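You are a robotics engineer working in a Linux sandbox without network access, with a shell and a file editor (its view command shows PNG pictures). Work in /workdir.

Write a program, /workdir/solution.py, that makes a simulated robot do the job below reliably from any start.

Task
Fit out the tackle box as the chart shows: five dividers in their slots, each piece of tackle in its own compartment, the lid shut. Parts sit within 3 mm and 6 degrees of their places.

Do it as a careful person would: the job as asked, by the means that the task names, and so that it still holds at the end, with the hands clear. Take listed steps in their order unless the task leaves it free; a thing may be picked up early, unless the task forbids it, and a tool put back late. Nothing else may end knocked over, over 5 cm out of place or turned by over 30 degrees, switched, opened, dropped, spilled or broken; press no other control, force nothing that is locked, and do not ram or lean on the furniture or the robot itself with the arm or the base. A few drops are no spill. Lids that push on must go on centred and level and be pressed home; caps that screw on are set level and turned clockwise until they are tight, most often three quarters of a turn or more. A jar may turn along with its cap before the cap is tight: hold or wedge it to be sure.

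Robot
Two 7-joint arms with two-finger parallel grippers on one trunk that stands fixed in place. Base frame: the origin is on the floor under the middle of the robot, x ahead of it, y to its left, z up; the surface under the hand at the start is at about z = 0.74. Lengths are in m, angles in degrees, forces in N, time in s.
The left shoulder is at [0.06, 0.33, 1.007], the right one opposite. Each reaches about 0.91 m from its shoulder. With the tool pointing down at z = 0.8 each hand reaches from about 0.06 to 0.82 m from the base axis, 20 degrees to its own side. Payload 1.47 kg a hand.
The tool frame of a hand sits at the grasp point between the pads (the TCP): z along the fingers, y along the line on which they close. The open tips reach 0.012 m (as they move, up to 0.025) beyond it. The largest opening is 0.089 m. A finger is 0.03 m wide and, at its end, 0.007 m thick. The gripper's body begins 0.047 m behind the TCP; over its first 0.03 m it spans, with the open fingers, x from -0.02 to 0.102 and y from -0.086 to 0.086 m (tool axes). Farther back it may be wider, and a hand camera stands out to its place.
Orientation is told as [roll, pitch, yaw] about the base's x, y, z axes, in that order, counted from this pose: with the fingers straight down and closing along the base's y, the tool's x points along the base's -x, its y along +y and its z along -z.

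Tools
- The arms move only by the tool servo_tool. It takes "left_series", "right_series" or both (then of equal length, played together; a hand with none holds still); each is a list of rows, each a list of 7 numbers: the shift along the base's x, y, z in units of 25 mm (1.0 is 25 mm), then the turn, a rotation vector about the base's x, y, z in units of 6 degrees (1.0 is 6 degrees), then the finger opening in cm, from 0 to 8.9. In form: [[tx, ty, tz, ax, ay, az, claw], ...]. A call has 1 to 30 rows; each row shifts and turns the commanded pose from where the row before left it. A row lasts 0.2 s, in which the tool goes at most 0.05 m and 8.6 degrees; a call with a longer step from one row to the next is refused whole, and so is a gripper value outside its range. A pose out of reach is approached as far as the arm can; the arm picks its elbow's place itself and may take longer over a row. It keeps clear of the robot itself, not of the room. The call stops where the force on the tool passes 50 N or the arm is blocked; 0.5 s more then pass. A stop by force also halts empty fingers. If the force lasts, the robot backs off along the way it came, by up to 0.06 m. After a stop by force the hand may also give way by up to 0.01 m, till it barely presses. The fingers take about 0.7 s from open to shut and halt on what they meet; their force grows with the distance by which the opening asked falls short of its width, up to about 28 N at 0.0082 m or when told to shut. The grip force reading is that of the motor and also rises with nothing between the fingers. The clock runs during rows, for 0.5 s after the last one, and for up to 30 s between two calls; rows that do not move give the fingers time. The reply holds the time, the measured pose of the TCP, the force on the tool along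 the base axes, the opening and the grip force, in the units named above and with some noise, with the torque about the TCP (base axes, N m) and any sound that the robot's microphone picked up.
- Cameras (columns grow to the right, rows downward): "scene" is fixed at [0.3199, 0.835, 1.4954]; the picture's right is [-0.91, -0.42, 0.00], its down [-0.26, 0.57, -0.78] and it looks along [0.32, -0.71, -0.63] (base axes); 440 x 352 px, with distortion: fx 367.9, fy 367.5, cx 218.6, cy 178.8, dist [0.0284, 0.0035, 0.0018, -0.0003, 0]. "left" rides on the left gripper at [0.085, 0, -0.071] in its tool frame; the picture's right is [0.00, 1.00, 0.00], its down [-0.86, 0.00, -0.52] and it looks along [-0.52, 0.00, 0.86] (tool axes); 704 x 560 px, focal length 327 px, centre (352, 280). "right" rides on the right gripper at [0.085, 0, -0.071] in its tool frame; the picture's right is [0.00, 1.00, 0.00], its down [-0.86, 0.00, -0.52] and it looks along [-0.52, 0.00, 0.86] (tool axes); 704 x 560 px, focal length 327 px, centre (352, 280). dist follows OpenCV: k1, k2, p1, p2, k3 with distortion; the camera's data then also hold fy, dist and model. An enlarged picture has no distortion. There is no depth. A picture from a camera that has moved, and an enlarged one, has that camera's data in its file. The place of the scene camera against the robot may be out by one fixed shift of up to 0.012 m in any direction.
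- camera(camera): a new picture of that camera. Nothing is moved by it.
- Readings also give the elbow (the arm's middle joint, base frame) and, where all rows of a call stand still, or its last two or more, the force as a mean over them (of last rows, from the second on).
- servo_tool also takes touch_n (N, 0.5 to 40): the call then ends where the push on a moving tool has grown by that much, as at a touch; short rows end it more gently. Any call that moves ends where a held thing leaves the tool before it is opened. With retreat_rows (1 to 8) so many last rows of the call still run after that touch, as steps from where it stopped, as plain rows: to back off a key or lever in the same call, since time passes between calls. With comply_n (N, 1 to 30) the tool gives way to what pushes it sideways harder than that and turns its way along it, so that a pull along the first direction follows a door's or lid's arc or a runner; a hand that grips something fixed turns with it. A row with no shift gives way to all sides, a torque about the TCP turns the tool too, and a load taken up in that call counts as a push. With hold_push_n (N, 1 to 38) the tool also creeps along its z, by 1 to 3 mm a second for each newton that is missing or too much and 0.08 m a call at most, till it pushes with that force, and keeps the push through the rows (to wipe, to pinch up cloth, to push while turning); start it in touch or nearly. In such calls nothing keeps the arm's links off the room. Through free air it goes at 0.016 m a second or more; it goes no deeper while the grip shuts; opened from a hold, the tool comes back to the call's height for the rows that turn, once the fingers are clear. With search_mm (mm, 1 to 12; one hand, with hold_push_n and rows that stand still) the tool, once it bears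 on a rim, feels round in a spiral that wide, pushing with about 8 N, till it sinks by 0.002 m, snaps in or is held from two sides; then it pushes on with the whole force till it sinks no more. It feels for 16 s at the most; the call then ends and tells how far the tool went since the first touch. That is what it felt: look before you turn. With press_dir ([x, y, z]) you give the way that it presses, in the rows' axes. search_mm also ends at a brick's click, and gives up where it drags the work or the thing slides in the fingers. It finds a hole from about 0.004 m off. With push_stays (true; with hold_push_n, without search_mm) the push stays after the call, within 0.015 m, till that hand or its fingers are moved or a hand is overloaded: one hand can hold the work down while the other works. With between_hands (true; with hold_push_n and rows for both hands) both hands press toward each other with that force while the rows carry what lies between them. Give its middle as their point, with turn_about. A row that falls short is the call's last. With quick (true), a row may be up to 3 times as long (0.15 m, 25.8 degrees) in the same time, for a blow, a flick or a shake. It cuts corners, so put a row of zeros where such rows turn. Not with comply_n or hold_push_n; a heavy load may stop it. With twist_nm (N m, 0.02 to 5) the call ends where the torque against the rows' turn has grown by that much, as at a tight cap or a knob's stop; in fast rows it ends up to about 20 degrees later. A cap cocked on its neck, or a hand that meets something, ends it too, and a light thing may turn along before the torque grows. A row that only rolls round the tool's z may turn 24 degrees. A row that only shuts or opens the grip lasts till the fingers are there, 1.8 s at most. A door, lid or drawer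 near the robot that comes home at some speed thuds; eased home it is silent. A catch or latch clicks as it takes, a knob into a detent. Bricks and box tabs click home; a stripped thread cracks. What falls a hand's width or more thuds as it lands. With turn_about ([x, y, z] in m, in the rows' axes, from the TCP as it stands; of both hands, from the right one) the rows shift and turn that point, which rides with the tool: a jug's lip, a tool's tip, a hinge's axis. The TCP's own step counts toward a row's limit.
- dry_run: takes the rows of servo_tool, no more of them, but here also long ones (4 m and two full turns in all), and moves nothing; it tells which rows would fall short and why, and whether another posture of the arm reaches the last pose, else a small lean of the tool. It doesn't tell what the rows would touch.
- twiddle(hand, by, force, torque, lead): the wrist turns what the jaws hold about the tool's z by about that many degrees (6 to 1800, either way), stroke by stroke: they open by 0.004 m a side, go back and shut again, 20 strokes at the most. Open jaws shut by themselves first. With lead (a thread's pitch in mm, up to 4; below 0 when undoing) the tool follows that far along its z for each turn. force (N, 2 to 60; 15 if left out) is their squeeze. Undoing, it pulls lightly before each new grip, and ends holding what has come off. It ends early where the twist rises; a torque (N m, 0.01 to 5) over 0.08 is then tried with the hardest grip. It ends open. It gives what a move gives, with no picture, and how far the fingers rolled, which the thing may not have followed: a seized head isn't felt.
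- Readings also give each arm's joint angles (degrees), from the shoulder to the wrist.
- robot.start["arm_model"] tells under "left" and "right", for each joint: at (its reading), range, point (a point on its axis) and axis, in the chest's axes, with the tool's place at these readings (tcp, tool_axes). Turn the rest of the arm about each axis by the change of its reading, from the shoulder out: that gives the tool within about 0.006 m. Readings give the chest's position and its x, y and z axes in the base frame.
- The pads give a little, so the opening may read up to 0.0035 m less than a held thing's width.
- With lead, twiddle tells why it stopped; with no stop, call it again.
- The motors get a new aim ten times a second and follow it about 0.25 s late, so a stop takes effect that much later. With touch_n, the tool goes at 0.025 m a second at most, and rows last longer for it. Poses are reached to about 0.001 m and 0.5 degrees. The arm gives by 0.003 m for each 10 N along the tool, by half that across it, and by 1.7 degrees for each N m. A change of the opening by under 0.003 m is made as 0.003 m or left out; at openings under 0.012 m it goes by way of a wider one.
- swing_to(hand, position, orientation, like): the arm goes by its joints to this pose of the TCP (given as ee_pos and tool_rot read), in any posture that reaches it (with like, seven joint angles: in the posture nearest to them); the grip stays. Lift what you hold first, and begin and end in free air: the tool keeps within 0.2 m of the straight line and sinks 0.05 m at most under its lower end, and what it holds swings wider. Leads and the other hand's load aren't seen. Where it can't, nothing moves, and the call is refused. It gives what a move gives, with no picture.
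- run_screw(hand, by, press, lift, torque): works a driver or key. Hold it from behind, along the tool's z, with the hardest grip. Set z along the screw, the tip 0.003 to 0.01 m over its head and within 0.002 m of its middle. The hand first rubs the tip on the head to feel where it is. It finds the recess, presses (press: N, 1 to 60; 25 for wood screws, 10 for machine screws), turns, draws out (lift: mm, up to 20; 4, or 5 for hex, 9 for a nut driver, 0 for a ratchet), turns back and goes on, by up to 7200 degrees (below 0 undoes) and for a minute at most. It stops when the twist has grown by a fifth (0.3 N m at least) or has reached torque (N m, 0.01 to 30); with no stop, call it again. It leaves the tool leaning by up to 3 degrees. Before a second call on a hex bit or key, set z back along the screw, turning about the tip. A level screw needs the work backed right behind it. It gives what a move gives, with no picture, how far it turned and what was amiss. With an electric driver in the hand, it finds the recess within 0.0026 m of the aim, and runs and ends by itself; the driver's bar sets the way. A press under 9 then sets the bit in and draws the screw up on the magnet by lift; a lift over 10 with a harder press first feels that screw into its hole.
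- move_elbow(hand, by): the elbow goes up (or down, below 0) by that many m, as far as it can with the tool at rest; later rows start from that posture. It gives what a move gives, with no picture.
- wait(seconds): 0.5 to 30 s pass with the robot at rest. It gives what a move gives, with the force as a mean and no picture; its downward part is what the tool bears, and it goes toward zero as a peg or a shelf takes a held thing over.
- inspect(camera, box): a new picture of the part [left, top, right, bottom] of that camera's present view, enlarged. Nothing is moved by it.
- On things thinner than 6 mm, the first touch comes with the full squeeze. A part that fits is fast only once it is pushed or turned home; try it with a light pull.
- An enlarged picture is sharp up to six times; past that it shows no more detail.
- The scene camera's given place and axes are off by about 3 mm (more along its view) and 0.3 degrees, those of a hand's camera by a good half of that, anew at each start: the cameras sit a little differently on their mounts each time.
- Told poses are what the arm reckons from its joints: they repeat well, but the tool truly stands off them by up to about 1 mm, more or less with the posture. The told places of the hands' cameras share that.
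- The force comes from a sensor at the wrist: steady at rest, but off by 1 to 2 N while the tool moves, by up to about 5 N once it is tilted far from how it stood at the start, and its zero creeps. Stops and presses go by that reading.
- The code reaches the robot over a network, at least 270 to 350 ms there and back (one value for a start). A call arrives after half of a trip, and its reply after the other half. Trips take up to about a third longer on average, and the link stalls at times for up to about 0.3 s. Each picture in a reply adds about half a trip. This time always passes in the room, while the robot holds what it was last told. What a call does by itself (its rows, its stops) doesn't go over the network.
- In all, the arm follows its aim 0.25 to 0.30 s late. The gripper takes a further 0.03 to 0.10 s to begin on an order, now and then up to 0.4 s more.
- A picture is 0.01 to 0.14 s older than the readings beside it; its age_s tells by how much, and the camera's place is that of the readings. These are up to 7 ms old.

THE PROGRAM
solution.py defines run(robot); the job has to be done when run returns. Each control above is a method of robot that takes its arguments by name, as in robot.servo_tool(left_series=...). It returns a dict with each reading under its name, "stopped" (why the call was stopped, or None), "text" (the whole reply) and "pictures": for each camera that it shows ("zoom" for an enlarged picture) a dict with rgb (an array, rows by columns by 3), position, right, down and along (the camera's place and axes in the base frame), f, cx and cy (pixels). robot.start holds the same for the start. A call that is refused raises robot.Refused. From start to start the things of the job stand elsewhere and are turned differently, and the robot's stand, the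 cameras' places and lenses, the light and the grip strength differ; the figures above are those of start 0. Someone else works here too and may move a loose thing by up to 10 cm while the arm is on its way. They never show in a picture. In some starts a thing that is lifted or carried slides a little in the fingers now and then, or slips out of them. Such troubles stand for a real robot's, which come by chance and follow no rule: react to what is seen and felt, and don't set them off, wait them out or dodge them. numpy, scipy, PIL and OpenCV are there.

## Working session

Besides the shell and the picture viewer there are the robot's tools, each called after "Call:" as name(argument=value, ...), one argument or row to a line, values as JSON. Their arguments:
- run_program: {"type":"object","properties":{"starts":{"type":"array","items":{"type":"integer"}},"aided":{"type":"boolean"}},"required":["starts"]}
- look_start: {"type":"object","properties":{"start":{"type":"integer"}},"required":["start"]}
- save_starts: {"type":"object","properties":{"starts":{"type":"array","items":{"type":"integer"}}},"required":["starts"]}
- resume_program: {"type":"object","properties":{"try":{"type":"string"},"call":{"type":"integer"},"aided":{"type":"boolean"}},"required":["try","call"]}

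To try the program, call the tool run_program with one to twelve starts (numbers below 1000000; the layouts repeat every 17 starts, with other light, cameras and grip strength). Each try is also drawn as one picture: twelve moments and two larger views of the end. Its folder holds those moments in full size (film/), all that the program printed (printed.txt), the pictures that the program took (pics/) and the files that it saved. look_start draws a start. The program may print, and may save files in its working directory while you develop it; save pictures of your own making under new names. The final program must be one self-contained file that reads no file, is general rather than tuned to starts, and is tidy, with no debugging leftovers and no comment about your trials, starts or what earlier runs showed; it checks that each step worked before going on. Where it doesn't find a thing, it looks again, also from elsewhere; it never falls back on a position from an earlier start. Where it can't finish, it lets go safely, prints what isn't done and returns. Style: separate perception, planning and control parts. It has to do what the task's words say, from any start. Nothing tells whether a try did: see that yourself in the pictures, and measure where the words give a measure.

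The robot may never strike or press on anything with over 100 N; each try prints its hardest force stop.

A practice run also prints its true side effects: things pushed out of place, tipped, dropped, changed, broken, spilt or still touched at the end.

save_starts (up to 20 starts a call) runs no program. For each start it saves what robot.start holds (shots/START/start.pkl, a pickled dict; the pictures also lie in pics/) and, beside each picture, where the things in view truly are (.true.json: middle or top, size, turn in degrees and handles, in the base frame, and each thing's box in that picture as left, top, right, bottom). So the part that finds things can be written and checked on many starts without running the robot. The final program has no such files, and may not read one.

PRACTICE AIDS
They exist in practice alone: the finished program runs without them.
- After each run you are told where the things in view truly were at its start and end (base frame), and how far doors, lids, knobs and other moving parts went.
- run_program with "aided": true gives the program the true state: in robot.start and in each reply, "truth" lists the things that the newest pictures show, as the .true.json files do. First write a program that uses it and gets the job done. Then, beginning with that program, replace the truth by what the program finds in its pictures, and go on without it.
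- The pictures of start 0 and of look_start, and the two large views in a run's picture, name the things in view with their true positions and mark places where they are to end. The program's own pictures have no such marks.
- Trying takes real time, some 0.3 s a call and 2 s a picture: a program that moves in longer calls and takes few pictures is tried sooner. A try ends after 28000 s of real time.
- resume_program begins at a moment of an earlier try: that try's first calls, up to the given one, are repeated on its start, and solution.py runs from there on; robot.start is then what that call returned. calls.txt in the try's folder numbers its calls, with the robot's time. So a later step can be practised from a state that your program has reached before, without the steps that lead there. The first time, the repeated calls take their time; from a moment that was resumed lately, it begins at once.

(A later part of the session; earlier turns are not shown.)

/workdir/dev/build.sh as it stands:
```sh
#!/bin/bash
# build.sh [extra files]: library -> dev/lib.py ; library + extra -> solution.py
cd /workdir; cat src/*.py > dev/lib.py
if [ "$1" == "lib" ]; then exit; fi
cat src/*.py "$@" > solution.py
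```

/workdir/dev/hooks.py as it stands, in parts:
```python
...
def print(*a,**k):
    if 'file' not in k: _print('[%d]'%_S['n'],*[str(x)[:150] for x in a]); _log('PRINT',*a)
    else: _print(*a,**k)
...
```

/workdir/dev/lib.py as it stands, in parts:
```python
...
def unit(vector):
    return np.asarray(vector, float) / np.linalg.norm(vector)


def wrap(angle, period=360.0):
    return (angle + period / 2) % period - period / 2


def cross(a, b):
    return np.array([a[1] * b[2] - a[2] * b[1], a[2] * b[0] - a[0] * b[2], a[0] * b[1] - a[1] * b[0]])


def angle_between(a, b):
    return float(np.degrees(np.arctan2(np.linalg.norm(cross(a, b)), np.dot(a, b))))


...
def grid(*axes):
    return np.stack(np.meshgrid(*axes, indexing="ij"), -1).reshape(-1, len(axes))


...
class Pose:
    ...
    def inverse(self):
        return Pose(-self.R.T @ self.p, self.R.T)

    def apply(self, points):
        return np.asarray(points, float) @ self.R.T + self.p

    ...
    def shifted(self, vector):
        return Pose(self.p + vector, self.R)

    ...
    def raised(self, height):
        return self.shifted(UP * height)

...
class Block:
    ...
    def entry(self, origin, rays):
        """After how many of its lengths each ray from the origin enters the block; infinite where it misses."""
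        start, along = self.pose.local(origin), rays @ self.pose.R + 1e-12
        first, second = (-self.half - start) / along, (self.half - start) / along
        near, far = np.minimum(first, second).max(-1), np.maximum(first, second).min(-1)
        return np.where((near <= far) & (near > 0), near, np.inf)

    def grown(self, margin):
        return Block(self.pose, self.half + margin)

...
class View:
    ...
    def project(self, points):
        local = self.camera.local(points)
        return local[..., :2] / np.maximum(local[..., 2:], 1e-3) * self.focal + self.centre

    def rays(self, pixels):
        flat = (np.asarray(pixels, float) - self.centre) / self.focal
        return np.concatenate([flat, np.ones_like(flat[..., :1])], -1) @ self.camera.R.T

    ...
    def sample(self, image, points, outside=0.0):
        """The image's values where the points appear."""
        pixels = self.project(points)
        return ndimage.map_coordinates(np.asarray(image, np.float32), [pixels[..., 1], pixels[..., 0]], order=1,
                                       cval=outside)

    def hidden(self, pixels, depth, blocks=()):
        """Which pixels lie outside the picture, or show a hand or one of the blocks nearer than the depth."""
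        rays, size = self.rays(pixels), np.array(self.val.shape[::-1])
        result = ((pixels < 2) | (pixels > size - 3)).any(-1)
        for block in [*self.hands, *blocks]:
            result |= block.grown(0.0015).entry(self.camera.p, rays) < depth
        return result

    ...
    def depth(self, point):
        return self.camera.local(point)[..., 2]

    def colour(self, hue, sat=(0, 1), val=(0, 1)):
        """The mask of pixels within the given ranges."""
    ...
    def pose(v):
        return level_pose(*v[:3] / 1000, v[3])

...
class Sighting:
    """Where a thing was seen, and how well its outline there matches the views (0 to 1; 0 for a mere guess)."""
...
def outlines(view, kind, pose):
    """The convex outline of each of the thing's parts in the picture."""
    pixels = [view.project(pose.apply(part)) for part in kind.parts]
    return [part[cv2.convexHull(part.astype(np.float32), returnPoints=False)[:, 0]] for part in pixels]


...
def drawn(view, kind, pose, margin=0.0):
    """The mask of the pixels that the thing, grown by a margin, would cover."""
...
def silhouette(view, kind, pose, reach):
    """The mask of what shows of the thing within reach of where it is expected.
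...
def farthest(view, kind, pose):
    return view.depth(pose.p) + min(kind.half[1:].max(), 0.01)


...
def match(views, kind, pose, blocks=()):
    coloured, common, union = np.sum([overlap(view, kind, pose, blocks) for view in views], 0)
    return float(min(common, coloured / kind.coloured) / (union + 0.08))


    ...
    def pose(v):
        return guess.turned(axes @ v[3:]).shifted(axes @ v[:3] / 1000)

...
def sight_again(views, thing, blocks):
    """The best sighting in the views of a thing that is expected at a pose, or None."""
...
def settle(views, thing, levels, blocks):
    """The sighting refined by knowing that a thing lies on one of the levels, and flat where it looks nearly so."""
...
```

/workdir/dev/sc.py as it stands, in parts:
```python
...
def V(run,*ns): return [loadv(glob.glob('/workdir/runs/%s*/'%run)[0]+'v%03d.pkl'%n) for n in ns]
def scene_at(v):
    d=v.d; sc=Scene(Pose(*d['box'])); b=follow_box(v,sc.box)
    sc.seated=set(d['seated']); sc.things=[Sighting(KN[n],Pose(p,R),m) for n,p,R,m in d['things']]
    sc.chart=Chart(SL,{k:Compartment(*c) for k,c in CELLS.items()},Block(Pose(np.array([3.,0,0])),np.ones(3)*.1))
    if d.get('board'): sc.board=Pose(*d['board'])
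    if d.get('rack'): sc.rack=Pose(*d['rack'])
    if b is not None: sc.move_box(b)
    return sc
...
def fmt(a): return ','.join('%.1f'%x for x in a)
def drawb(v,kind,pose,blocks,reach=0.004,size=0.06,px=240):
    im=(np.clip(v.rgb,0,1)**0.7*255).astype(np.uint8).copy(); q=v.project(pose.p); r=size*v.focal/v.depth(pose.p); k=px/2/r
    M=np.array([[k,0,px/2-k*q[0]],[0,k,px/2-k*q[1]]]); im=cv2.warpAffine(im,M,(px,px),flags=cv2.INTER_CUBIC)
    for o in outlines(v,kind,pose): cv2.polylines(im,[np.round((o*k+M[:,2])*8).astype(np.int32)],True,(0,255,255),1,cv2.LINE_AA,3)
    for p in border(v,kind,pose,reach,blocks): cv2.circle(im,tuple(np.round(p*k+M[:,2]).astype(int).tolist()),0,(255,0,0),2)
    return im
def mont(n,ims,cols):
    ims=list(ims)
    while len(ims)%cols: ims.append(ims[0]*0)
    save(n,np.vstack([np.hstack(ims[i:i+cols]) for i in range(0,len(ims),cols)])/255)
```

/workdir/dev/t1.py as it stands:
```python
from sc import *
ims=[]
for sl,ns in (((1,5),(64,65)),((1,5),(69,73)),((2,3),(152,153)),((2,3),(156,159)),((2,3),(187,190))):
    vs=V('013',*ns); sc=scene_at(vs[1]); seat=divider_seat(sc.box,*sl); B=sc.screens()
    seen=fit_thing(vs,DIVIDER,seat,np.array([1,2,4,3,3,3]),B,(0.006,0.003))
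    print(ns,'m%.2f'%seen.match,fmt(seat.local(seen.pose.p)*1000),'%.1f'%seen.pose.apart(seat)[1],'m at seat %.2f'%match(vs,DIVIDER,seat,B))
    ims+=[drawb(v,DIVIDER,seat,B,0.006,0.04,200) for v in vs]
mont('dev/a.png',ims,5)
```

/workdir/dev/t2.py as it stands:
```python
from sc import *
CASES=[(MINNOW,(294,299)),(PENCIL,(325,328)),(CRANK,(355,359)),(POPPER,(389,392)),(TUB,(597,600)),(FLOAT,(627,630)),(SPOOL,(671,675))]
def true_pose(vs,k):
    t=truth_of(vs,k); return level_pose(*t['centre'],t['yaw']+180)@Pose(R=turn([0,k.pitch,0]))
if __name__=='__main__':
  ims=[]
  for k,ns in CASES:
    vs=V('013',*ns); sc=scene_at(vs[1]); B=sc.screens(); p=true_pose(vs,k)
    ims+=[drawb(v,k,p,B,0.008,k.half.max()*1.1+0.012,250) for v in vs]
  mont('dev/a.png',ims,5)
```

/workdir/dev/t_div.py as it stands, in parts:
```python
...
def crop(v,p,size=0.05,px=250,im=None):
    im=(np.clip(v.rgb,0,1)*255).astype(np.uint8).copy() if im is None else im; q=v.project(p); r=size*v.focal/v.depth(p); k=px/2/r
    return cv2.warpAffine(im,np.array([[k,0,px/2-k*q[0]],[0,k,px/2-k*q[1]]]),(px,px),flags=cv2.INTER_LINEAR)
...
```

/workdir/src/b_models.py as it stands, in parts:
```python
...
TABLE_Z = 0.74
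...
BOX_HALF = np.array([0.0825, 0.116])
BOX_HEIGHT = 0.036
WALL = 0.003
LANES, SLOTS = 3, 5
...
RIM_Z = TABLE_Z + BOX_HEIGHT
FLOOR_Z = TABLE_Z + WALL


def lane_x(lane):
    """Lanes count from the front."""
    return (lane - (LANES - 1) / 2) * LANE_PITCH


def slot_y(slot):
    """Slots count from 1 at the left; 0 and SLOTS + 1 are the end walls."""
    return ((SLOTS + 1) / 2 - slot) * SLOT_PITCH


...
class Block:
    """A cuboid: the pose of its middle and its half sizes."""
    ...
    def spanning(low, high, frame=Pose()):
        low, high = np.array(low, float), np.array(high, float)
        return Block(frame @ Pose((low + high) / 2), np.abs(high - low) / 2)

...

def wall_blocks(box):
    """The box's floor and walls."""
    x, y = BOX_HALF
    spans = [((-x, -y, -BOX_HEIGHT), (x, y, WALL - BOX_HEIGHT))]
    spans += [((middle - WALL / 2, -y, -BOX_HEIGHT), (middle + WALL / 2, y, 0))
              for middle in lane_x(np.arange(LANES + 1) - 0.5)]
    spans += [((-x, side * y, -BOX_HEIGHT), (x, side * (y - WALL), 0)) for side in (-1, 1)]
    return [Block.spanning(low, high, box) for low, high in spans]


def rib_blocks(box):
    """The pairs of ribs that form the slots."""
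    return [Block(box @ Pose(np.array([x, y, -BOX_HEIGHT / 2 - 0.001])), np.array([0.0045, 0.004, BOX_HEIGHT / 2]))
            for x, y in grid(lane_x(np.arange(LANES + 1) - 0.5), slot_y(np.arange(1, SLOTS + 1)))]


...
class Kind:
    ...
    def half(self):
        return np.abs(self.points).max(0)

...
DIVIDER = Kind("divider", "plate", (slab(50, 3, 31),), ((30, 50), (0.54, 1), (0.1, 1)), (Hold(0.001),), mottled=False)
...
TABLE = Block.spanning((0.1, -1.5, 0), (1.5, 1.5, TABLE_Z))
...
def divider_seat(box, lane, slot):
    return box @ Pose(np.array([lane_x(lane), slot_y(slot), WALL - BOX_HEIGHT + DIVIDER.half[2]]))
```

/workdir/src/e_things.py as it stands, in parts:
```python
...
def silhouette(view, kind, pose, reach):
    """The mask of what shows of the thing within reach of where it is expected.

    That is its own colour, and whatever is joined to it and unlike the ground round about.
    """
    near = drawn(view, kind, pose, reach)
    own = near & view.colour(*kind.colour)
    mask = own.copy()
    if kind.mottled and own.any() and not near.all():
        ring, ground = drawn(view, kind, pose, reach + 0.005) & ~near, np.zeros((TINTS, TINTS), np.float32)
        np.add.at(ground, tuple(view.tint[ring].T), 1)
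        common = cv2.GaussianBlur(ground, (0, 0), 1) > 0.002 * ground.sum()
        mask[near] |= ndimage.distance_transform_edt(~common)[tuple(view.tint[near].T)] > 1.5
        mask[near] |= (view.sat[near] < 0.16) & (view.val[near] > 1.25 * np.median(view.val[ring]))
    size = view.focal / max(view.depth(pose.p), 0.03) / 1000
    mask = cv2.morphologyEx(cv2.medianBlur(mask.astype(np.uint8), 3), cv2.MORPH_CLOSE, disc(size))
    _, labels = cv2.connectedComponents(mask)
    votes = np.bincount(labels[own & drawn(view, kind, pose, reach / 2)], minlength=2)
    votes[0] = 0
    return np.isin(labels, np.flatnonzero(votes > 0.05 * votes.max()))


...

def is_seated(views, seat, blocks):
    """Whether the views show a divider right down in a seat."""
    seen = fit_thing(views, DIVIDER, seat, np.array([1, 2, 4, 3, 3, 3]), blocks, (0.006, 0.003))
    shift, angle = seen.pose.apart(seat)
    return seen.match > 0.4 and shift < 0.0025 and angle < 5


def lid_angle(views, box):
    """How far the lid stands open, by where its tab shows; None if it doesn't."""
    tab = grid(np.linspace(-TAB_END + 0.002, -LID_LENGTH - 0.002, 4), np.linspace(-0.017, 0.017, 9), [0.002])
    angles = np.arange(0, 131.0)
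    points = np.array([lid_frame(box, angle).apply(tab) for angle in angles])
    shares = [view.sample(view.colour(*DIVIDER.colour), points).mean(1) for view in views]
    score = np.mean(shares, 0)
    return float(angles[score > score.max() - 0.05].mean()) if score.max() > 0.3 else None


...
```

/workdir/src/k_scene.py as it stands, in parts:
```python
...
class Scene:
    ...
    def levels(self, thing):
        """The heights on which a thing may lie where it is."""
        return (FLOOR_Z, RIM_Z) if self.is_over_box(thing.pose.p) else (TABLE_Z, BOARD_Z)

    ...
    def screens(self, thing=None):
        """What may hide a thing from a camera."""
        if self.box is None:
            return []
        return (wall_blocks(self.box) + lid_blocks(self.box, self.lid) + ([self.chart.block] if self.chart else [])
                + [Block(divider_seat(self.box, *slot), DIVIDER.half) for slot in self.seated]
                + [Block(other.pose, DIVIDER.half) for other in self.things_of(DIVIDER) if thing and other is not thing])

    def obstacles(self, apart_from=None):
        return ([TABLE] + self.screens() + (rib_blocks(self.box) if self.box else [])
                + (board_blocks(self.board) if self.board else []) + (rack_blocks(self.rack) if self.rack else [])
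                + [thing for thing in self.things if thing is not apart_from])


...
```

```bash
cd /workdir && grep -n "wall_blocks" src/*.py dev/*.py | grep -v "^dev/lib" ; python - <<'E'
import re
p='src/b_models.py'; s=open(p).read()
s=s.replace('''def wall_blocks(box):
    """The box's floor and walls."""
    x, y = BOX_HALF
    spans = [((-x, -y, -BOX_HEIGHT), (x, y, WALL - BOX_HEIGHT))]
    spans += [((middle - WALL / 2, -y, -BOX_HEIGHT), (middle + WALL / 2, y, 0))
              for middle in lane_x(np.arange(LANES + 1) - 0.5)]
''','''def floor_block(box):
    return Block.spanning((*-BOX_HALF, -BOX_HEIGHT), (*BOX_HALF, WALL - BOX_HEIGHT), box)


def wall_blocks(box):
    x, y = BOX_HALF
    spans = [((middle - WALL / 2, -y, -BOX_HEIGHT), (middle + WALL / 2, y, 0))
             for middle in lane_x(np.arange(LANES + 1) - 0.5)]
''')
open(p,'w').write(s)
p='src/k_scene.py'; s=open(p).read()
s=s.replace('''        return ([TABLE] + self.screens() + (rib_blocks(self.box) if self.box else [])
''','''        return ([TABLE] + self.screens() + ([floor_block(self.box), *rib_blocks(self.box)] if self.box else [])
''')
open(p,'w').write(s)
E
dev/build.sh lib
cat > dev/t3.py <<'E'
from sc import *
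from t2 import CASES,true_pose
ims=[]
for k,ns in CASES:
    vs=V('013',*ns); sc=scene_at(vs[1]); p=true_pose(vs,k)
    th=[t for t in sc.things if t.kind is k][0]; B=sc.screens(th)
    g=Sighting(k,p.shifted([0.002,-0.002,0]))
    seen=sight_again(vs,g,B); s2=settle(vs,seen,sc.levels(seen),B)
    for s in (seen,s2):
        print(k.name,'m%.2f'%s.match,fmt((s.pose.p-p.p)*1000),'yaw %.0f tilt %.0f'%(wrap(s.pose.yaw-p.yaw),angle_between(s.pose.R[:,2],p.R[:,2])),end=' | ')
    print('true m %.2f'%match(vs,k,p,B))
    ims+=[drawb(v,k,s2.pose,B,0.004,k.half.max()*1.1+0.012,250) for v in vs]
mont('dev/a.png',ims,5)
E
cd dev && python t3.py
```

```text
src/b_models.py:105:def wall_blocks(box):
src/k_scene.py:51:        return (wall_blocks(self.box) + lid_blocks(self.box, self.lid) + ([self.chart.block] if self.chart else [])
dev/t_search.py:7:    SV=[loadv(f'runs/007_start{s}/Rs{k}.pkl') for k in range(4)]; box=Pose(*SV[0].d['box']); blocks=wall_blocks(box)+lid_blocks(box)
minnow m0.78 1.6,0.5,3.5 yaw -0 tilt 3 | minnow m0.73 1.4,0.7,-1.0 yaw -1 tilt 0 | true m 0.69
pencil m0.75 2.0,-1.4,7.1 yaw -1 tilt 2 | pencil m0.71 -0.2,-1.4,-1.0 yaw -0 tilt 0 | true m 0.72
crank m0.79 -2.9,-2.8,7.5 yaw -6 tilt 7 | crank m0.79 -2.9,-2.8,7.5 yaw -6 tilt 7 | true m 0.66
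popper m0.83 -0.4,-0.2,4.0 yaw 0 tilt 1 | popper m0.78 1.2,-1.2,-1.0 yaw -1 tilt 0 | true m 0.79
bead tub m0.89 -0.8,-1.2,2.9 yaw -0 tilt 3 | bead tub m0.82 0.3,-0.2,-1.0 yaw -1 tilt 0 | true m 0.84
float m0.66 0.9,-4.3,5.4 yaw -1 tilt 4 | float m0.65 0.4,-3.2,2.0 yaw 0 tilt 4 | true m 0.61
leader spool m0.86 -0.9,0.6,5.3 yaw 1 tilt 7 | leader spool m0.81 1.1,2.0,-1.0 yaw 2 tilt 0 | true m 0.83
```

View /workdir/dev/a.png

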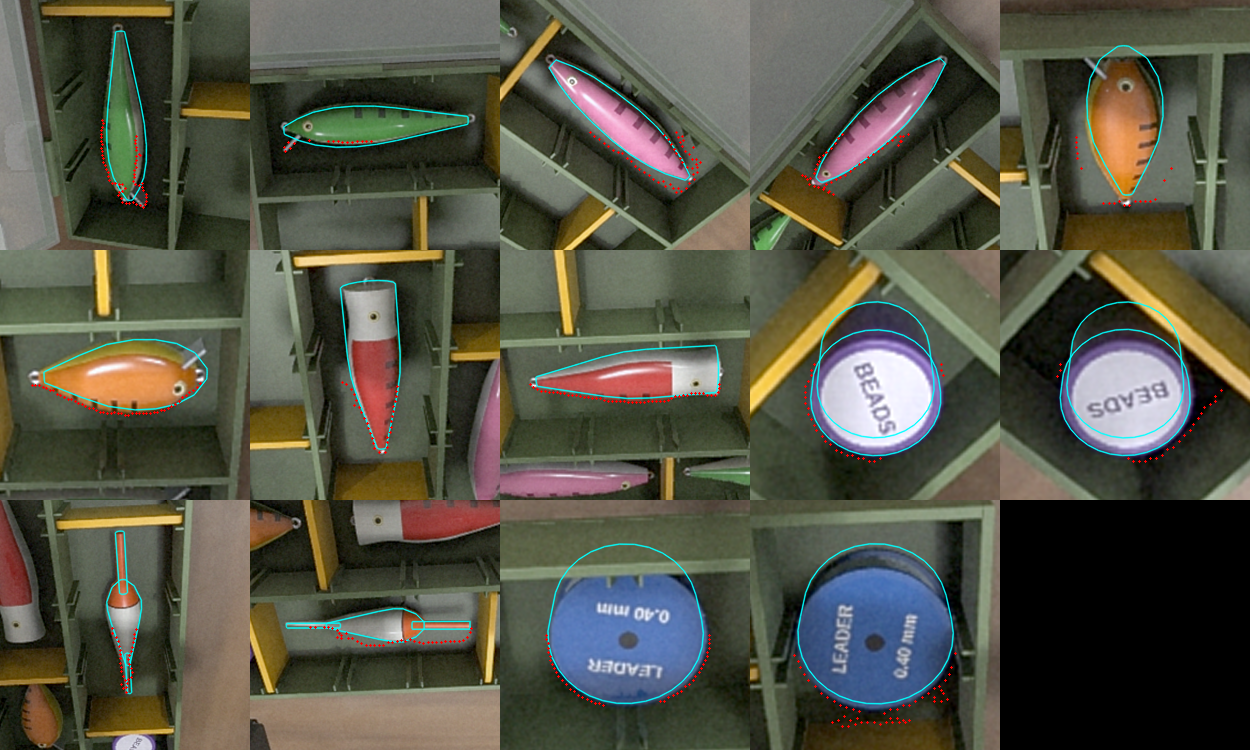

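```bash
cd /workdir/dev && cat build.sh; head -20 t_div.py; cat > t4.py <<'E'
from sc import *
from t2 import CASES,true_pose
k,ns=CASES[6]
vs=V('013',*ns); sc=scene_at(vs[1]); p=true_pose(vs,k); B=sc.screens(); v=vs[1]
px=np.concatenate(outlines(v,k,p)); d=farthest(v,k,p)
for i,b in enumerate([*v.hands,*B]):
    h=b.grown(0.0015).entry(v.camera.p,v.rays(px))<d
    if h.any(): print(i,len(v.hands),h.sum(),len(px),b.pose.p.round(3),b.half.round(4))
E
python t4.py
```

```text
#!/bin/bash
# build.sh [extra files]: library -> dev/lib.py ; library + extra -> solution.py
cd /workdir; cat src/*.py > dev/lib.py
if [ "$1" == "lib" ]; then exit; fi
cat src/*.py "$@" > solution.py
import sys; sys.path.insert(0,'dev')
from t_fit import *
def crop(v,p,size=0.05,px=250,im=None):
    im=(np.clip(v.rgb,0,1)*255).astype(np.uint8).copy() if im is None else im; q=v.project(p); r=size*v.focal/v.depth(p); k=px/2/r
    return cv2.warpAffine(im,np.array([[k,0,px/2-k*q[0]],[0,k,px/2-k*q[1]]]),(px,px),flags=cv2.INTER_LINEAR)
if __name__=='__main__':
  A=[];B=[];C=[]
  for n,p in ((48,(.5,.23,.767)),(66,(.508,.269,.767)),(135,(.468,-.029,.76)),(136,(.468,-.029,.76)),(62,(.524,-.061,.76))):
    v=loadv('runs/008_start2/v%03d.pkl'%n); p=np.array(p)
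    A.append(crop(v,p)); m=v.colour(*DIVIDER.colour)
    B.append(crop(v,p,im=np.dstack([m*255]*3).astype(np.uint8)))
    C.append(crop(v,p,im=(np.dstack([v.sat,np.clip((v.hue-15)/60,0,1),v.sat*0])*255).astype(np.uint8)))
  save('dev/a.png',np.vstack([np.hstack(A),np.hstack(B),np.hstack(C)])/255)
```

```bash
cd /workdir/dev && cat > t4.py <<'E'
from sc import *
from t2 import CASES,true_pose
ims=[]
for k,ns in CASES:
    vs=V('013',*ns); sc=scene_at(vs[1]); p=true_pose(vs,k); B=sc.screens()
    for v in vs:
        m=silhouette(v,k,p,0.008); im=(np.clip(v.rgb,0,1)**.7*255).astype(np.uint8)
        ys,xs=np.nonzero(drawn(v,k,p,0.012)); h=v.hidden(np.column_stack([xs,ys]).astype(float),farthest(v,k,p),B)
        im[m,0]=255; im[ys[h],xs[h],2]=255
        ims.append(crop(v,p.p,k.half.max()*1.1+0.012,250,im))
mont('dev/a.png',ims,5)
E
python t4.py
```

```text
(no output)
```

View /workdir/dev/a.png

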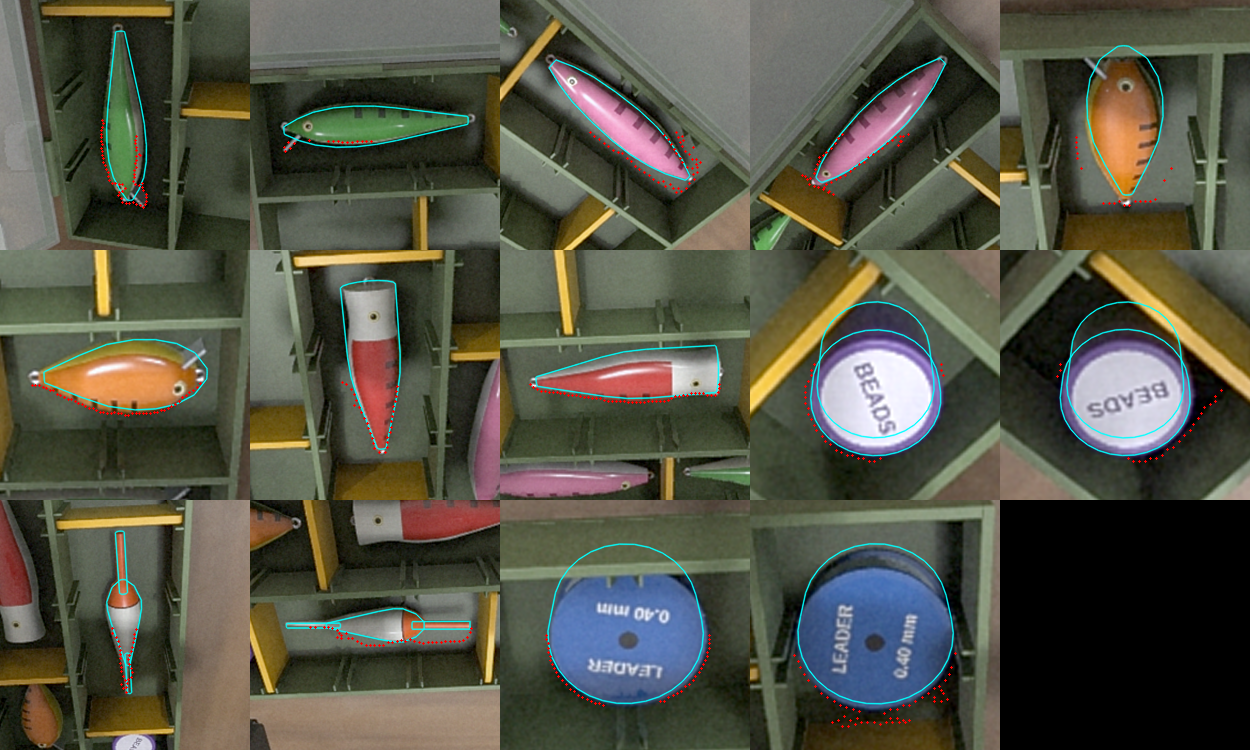

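```bash
cd /workdir && rm dev/a.png && python dev/t3.py >/dev/null && ls -la dev/a.png
```

```text
-rw-r--r-- 1 agent agent 1457310 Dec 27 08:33 dev/a.png
```

View /workdir/dev/a.png

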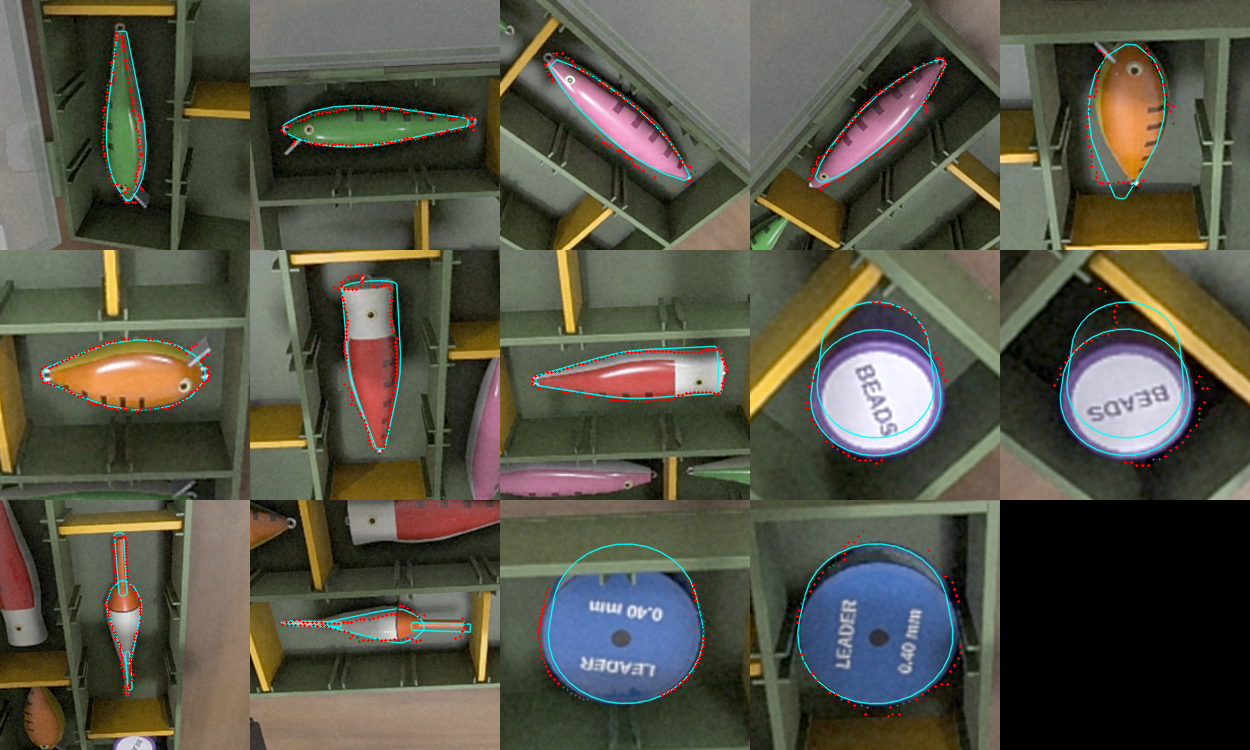

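```bash
cd /workdir && cat > dev/t4.py <<'E'
from sc import *
from t2 import CASES,true_pose
ims=[]
for k,ns in CASES:
    vs=V('013',*ns); sc=scene_at(vs[1]); p=true_pose(vs,k); B=sc.screens()
    for v in vs:
        m=silhouette(v,k,p,0.008); im=(np.clip(v.rgb,0,1)**.7*255).astype(np.uint8)
        ring=drawn(v,k,p,0.013)&~drawn(v,k,p,0.008); near=drawn(v,k,p,0.008)&~drawn(v,k,p,0.002); inn=drawn(v,k,p)&(v.sat<0.16)
        pale=near&(v.sat<0.16)
        print(k.name,'ring val',fmt(100*np.percentile(v.val[ring],[50,85,97])),'floor val',fmt(100*np.percentile(v.val[pale],[50,95])) if pale.sum()>20 else '-','sat',fmt(100*np.percentile(v.sat[pale],[5,50])) if pale.sum()>20 else '-','white val',fmt(100*np.percentile(v.val[inn],[10,50,90])) if inn.sum()>20 else '-','sat',fmt(100*np.percentile(v.sat[inn],[50,90])) if inn.sum()>20 else '-')
        im[m,0]=255
        ims.append(crop(v,p.p,k.half.max()*1.1+0.012,250,im))
mont('dev/a.png',ims,5)
E
python dev/t4.py
```

```text
minnow ring val 7.5,12.4,61.4 floor val 11.5,31.2 sat 4.7,9.9 white val 10.0,22.7,31.3 sat 13.2,15.7
minnow ring val 6.9,12.2,16.6 floor val 13.2,38.8 sat 3.7,11.5 white val 12.6,27.4,45.8 sat 8.9,15.5
pencil ring val 14.2,30.7,67.4 floor val 23.6,36.0 sat 5.3,10.8 white val 40.6,74.6,99.2 sat 10.1,14.0
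pencil ring val 10.0,23.9,28.3 floor val 14.7,21.9 sat 7.6,13.6 white val 21.5,82.3,86.3 sat 12.9,15.5
crank ring val 16.8,28.4,33.1 floor val 31.1,33.2 sat 9.0,12.4 white val 8.9,31.8,44.0 sat 6.8,14.5
crank ring val 19.4,29.6,51.6 floor val 30.3,69.1 sat 2.4,8.7 white val 25.6,44.5,96.1 sat 7.0,12.8
popper ring val 14.2,27.4,90.5 floor val 27.5,34.3 sat 7.9,11.3 white val 25.7,51.3,63.1 sat 5.6,12.8
popper ring val 21.4,25.9,46.1 floor val - sat - white val 28.1,51.6,79.9 sat 4.4,12.3
bead tub ring val 27.1,38.6,68.8 floor val - sat - white val 76.7,94.9,103.7 sat 9.7,13.9
bead tub ring val 22.7,39.0,57.6 floor val 5.3,8.5 sat 7.2,13.9 white val 64.7,78.9,86.3 sat 9.6,13.4
float ring val 21.9,28.1,81.0 floor val 27.1,28.5 sat 12.0,14.8 white val 30.4,43.8,70.8 sat 4.8,12.4
float ring val 23.6,35.5,64.3 floor val 28.1,36.1 sat 5.5,9.4 white val 24.8,41.7,63.7 sat 7.1,12.3
leader spool ring val 17.0,28.9,34.6 floor val - sat - white val 21.7,22.8,42.9 sat 13.5,15.7
leader spool ring val 20.4,34.0,48.3 floor val 21.7,28.4 sat 7.7,13.1 white val 11.9,25.3,56.5 sat 12.7,15.2
```

View /workdir/dev/a.png

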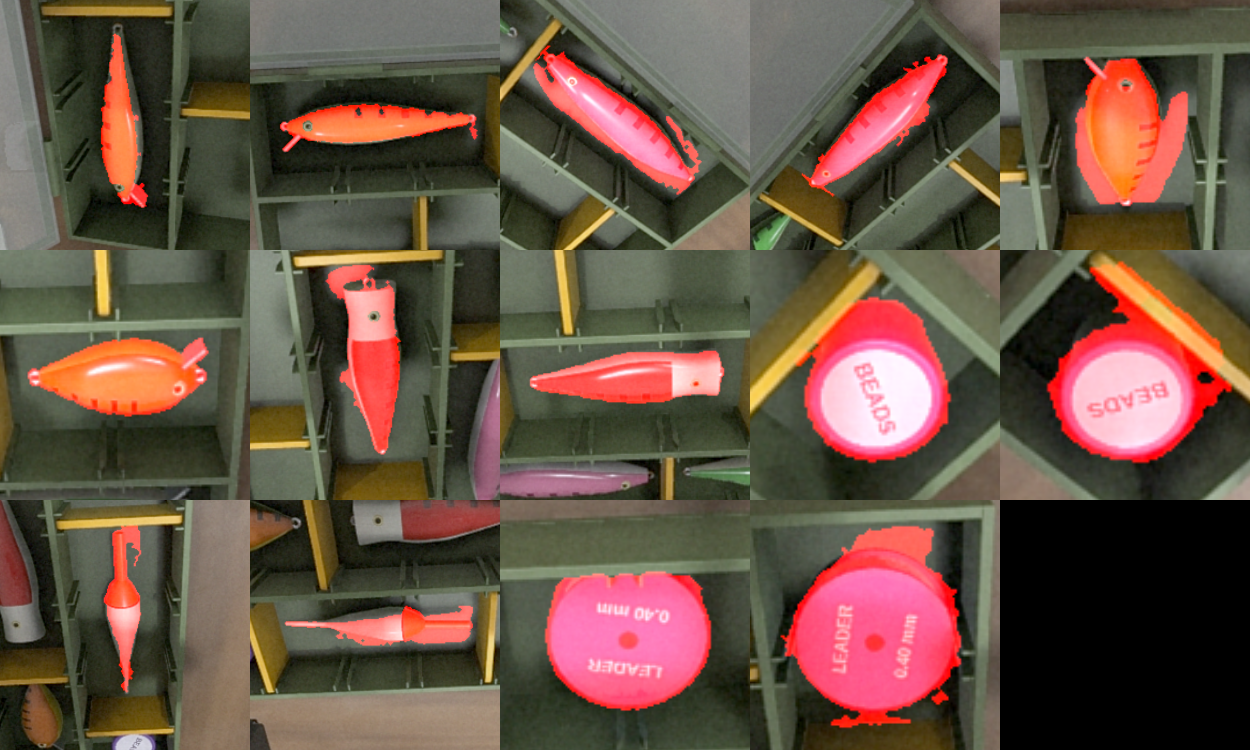

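```bash
cd /workdir && python - <<'E'
p='src/e_things.py'; s=open(p).read()
s=s.replace("(view.val[near] > 1.25 * np.median(view.val[ring]))","(view.val[near] > 1.3 * np.percentile(view.val[ring], 80))")
open(p,'w').write(s)
E
dev/build.sh lib; python dev/t3.py; python dev/t1.py
```

```text
minnow m0.78 1.6,0.6,3.5 yaw -0 tilt 3 | minnow m0.74 1.4,1.0,-1.0 yaw -1 tilt 0 | true m 0.70
pencil m0.85 1.2,0.6,3.9 yaw -1 tilt 3 | pencil m0.84 -0.5,-0.3,-1.0 yaw -0 tilt 0 | true m 0.84
crank m0.80 -0.9,-3.0,3.3 yaw 1 tilt 4 | crank m0.80 -0.2,-4.0,-1.0 yaw 2 tilt 0 | true m 0.72
popper m0.84 0.6,-0.1,2.3 yaw -2 tilt 2 | popper m0.80 1.8,-2.9,-1.0 yaw -1 tilt 0 | true m 0.79
bead tub m0.88 -0.7,-1.0,2.8 yaw -0 tilt 4 | bead tub m0.82 0.3,-0.2,-1.0 yaw -0 tilt 0 | true m 0.84
float m0.68 0.6,-2.4,0.1 yaw 0 tilt 1 | float m0.67 0.3,-2.0,-1.5 yaw -1 tilt 0 | true m 0.63
leader spool m0.88 -0.8,0.5,5.0 yaw 0 tilt 6 | leader spool m0.85 -0.3,2.0,-1.0 yaw 3 tilt 0 | true m 0.84
(64, 65) m0.80 -0.1,0.1,3.8 1.1 m at seat 0.72
(69, 73) m0.89 0.0,-0.5,4.1 2.1 m at seat 0.74
(152, 153) m0.91 0.2,0.1,4.2 2.0 m at seat 0.72
(156, 159) m0.88 0.1,0.3,2.7 1.5 m at seat 0.77
(187, 190) m0.86 0.2,0.5,2.7 1.8 m at seat 0.73
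```

View /workdir/dev/a.png

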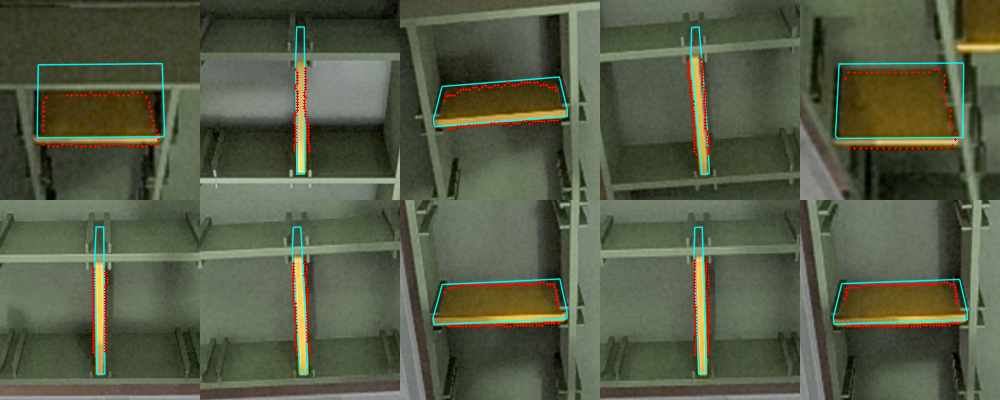

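```bash
cd /workdir && python - <<'E'
p='src/e_things.py'; s=open(p).read()
a=s.index('def is_seated'); b=s.index('def lid_angle')
s=s[:a]+'''def is_seated(views, seat, blocks):
    """Whether the views show a divider's top edge just where it lies when the divider is right down in a seat."""
    edge, verdicts = seat.apply(grid(np.linspace(-0.018, 0.018, 9), [0.0], [DIVIDER.half[2]])), []
    for view in views:
        across = unit(cross(seat.R[:, 0], view.camera.p - edge[4]))
        across *= np.copysign(1, across[2])
        shown = edge[~view.hidden(view.project(edge), view.depth(edge) - 0.004, blocks)]
        if len(shown) > 4:
            on, beyond = (view.sample(view.colour(*DIVIDER.colour), shown + way * across).mean()
                          for way in (-0.001 * across[2], 0.003 + 0.0015 * abs(across @ seat.R[:, 1])))
            verdicts.append(on > 0.5 and beyond < 0.3)
    return bool(verdicts) and all(verdicts)


'''+s[b:]
open(p,'w').write(s)
p='src/b_models.py'; s=open(p).read()
s=s.replace("FLOOR_Z = TABLE_Z + WALL\n","FLOOR_Z = TABLE_Z + 0.0035\n")
s=s.replace("(*BOX_HALF, WALL - BOX_HEIGHT), box)","(*BOX_HALF, FLOOR_Z - RIM_Z), box)")
s=s.replace("slot_y(slot), WALL - BOX_HEIGHT + DIVIDER.half[2]]","slot_y(slot), FLOOR_Z - RIM_Z + DIVIDER.half[2]]")
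open(p,'w').write(s)
E
grep -n "WALL - BOX_HEIGHT\|FLOOR_Z" src/*.py; dev/build.sh lib; cat > dev/t1.py <<'E'
from sc import *
for sl,ns in (((1,5),(64,65)),((1,5),(69,73)),((2,3),(152,153)),((2,3),(156,159)),((2,3),(187,190))):
    vs=V('013',*ns); sc=scene_at(vs[1]); seat=divider_seat(sc.box,*sl); sc.seated.discard(sl); B=sc.screens()
    print(ns,'z',''.join('X' if is_seated(vs,seat.raised(-h/1000),B) else '.' for h in range(-6,10)),'y',''.join('X' if is_seated(vs,seat.shifted(seat.R[:,1]*h/1000),B) else '.' for h in range(-6,7)),[ ''.join('X' if is_seated([v],seat.raised(-h/1000),B) else '.' for h in range(-6,10)) for v in vs])
E
python dev/t1.py; cat src/f_chart.py | sed -n 1,45p
```

```text
src/b_models.py:17:FLOOR_Z = TABLE_Z + 0.0035
src/b_models.py:106:    return Block.spanning((*-BOX_HALF, -BOX_HEIGHT), (*BOX_HALF, FLOOR_Z - RIM_Z), box)
src/b_models.py:283:    return box @ Pose(np.array([lane_x(lane), slot_y(slot), FLOOR_Z - RIM_Z + DIVIDER.half[2]]))
src/k_scene.py:39:        return (FLOOR_Z, RIM_Z) if self.is_over_box(thing.pose.p) else (TABLE_Z, BOARD_Z)
src/k_scene.py:337:    return [Rest(kind.resting(box @ Pose(cell.middle, axes), FLOOR_Z + 0.0005), cost, 0.034 if rough else GENTLE_DROP,
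(64, 65) z .XXXXX.......... y ............. ['.XXXXX..........', 'XXXXXXXXXXXXXXXX']
(69, 73) z .XXXXXXXXXX..... y ....XXXX..... ['.XXXXXXXXXX.....', 'XXXXXXXXXXXXXXXX']
(152, 153) z XXXXX........... y ............. ['XXXXX...........', 'XXXXXXXXXXXXXXXX']
(156, 159) z XXXXXXXXX....... y .....XXX..... ['XXXXXXXXXXXXXXXX', 'XXXXXXXXX.......']
(187, 190) z XXXXXXXXX....... y .....XXXXX... ['XXXXXXXXXXXXXXXX', 'XXXXXXXXX.......']

# ---- The chart -------------------------------------------------------------------------------------------------------

PALE_GREEN = ((60, 130), (0.08, 0.42), (0.3, 1))


@dataclass(frozen=True)
class Compartment:
    """The part of a lane between two slots; head is +1 where the thing in it points to the left, else -1."""
    lane: int
    left: int
    right: int
    head: int = 1

    @property
    def ends(self):
        return np.array([slot_y(self.right) + DIVIDER.half[1] * (self.right <= SLOTS),
                         slot_y(self.left) - DIVIDER.half[1] * (self.left > 0)])

    @property
    def middle(self):
        return np.array([lane_x(self.lane), self.ends.mean(), 0.0])

    @property
    def half(self):
        return np.array([LANE_PITCH - WALL, np.ptp(self.ends)]) / 2


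@dataclass(frozen=True, eq=False)
class Chart:
    """What the chart asks for, and the room that it takes up."""
    slots: list
    compartments: dict
    block: Block


def drawing_corners(view):
    """The corners of each pale green four-sided drawing in the picture."""
    green = cv2.morphologyEx(view.colour(*PALE_GREEN).astype(np.uint8), cv2.MORPH_OPEN, disc(1))
    for contour in cv2.findContours(cv2.morphologyEx(green, cv2.MORPH_CLOSE, disc(5)), cv2.RETR_EXTERNAL,
                                    cv2.CHAIN_APPROX_NONE)[0]:
        hull = cv2.convexHull(contour)
        corners = cv2.approxPolyDP(hull, 0.03 * cv2.arcLength(hull, True), True)[:, 0]
        if len(corners) == 4 and cv2.contourArea(contour) > max(5000, 0.7 * cv2.contourArea(hull)):
            yield sharpen_corners(corners.astype(float), contour[:, 0].astype(float))
```

```bash
cd /workdir && cat > dev/t1.py <<'E'
from sc import *
ims=[]
for sl,ns in (((1,5),(64,65)),((1,5),(69,73)),((2,3),(152,153)),((2,3),(156,159)),((2,3),(187,190))):
    vs=V('013',*ns); sc=scene_at(vs[1]); 
    vs[0].camera=sc.box@scene_at(vs[0]).box.inverse()@vs[0].camera
    seat=divider_seat(sc.box,*sl); sc.seated.discard(sl); B=sc.screens()
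    print(ns,'z',''.join('X' if is_seated(vs,seat.raised(-h/1000),B) else '.' for h in range(-6,10)),'y',''.join('X' if is_seated(vs,seat.shifted(seat.R[:,1]*h/1000),B) else '.' for h in range(-6,7)),[ ''.join('X' if is_seated([v],seat.raised(-h/1000),B) else '.' for h in range(-6,10)) for v in vs])
    ims+=[drawb(v,DIVIDER,seat,B,0.006,0.04,250) for v in vs]
mont('dev/a.png',ims,5)
E
python dev/t1.py; sed -n '/^def follow_box/,/^def /p' src/d_box.py
```

```text
(64, 65) z .XXXXX.......... y .......X..... ['.XXXXX..........', 'XXXXXXXXXXXXXXXX']
(69, 73) z XXXXXXXXXX...... y ....XXXX..... ['XXXXXXXXXX......', 'XXXXXXXXXXXXXXXX']
(152, 153) z XXXXX........... y ............. ['XXXXX...........', 'XXXXXXXXXXXXXXXX']
(156, 159) z XXXXXXXXX....... y .....XXX..... ['XXXXXXXXXXXXXXXX', 'XXXXXXXXX.......']
(187, 190) z XXXXXXXXX....... y .....XXXX.... ['XXXXXXXXXXXXXXXX', 'XXXXXXXXX.......']
def follow_box(view, last):
    """The box's pose in a view, looked for first where it was last; None if it isn't seen."""
    return (fit_box(view, last) or fit_box(view, search_box(view, last.p, 0.015, last.yaw + np.arange(-4, 5, 2.0)))
            or find_box(view))


def rims_agree(views, box):
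```

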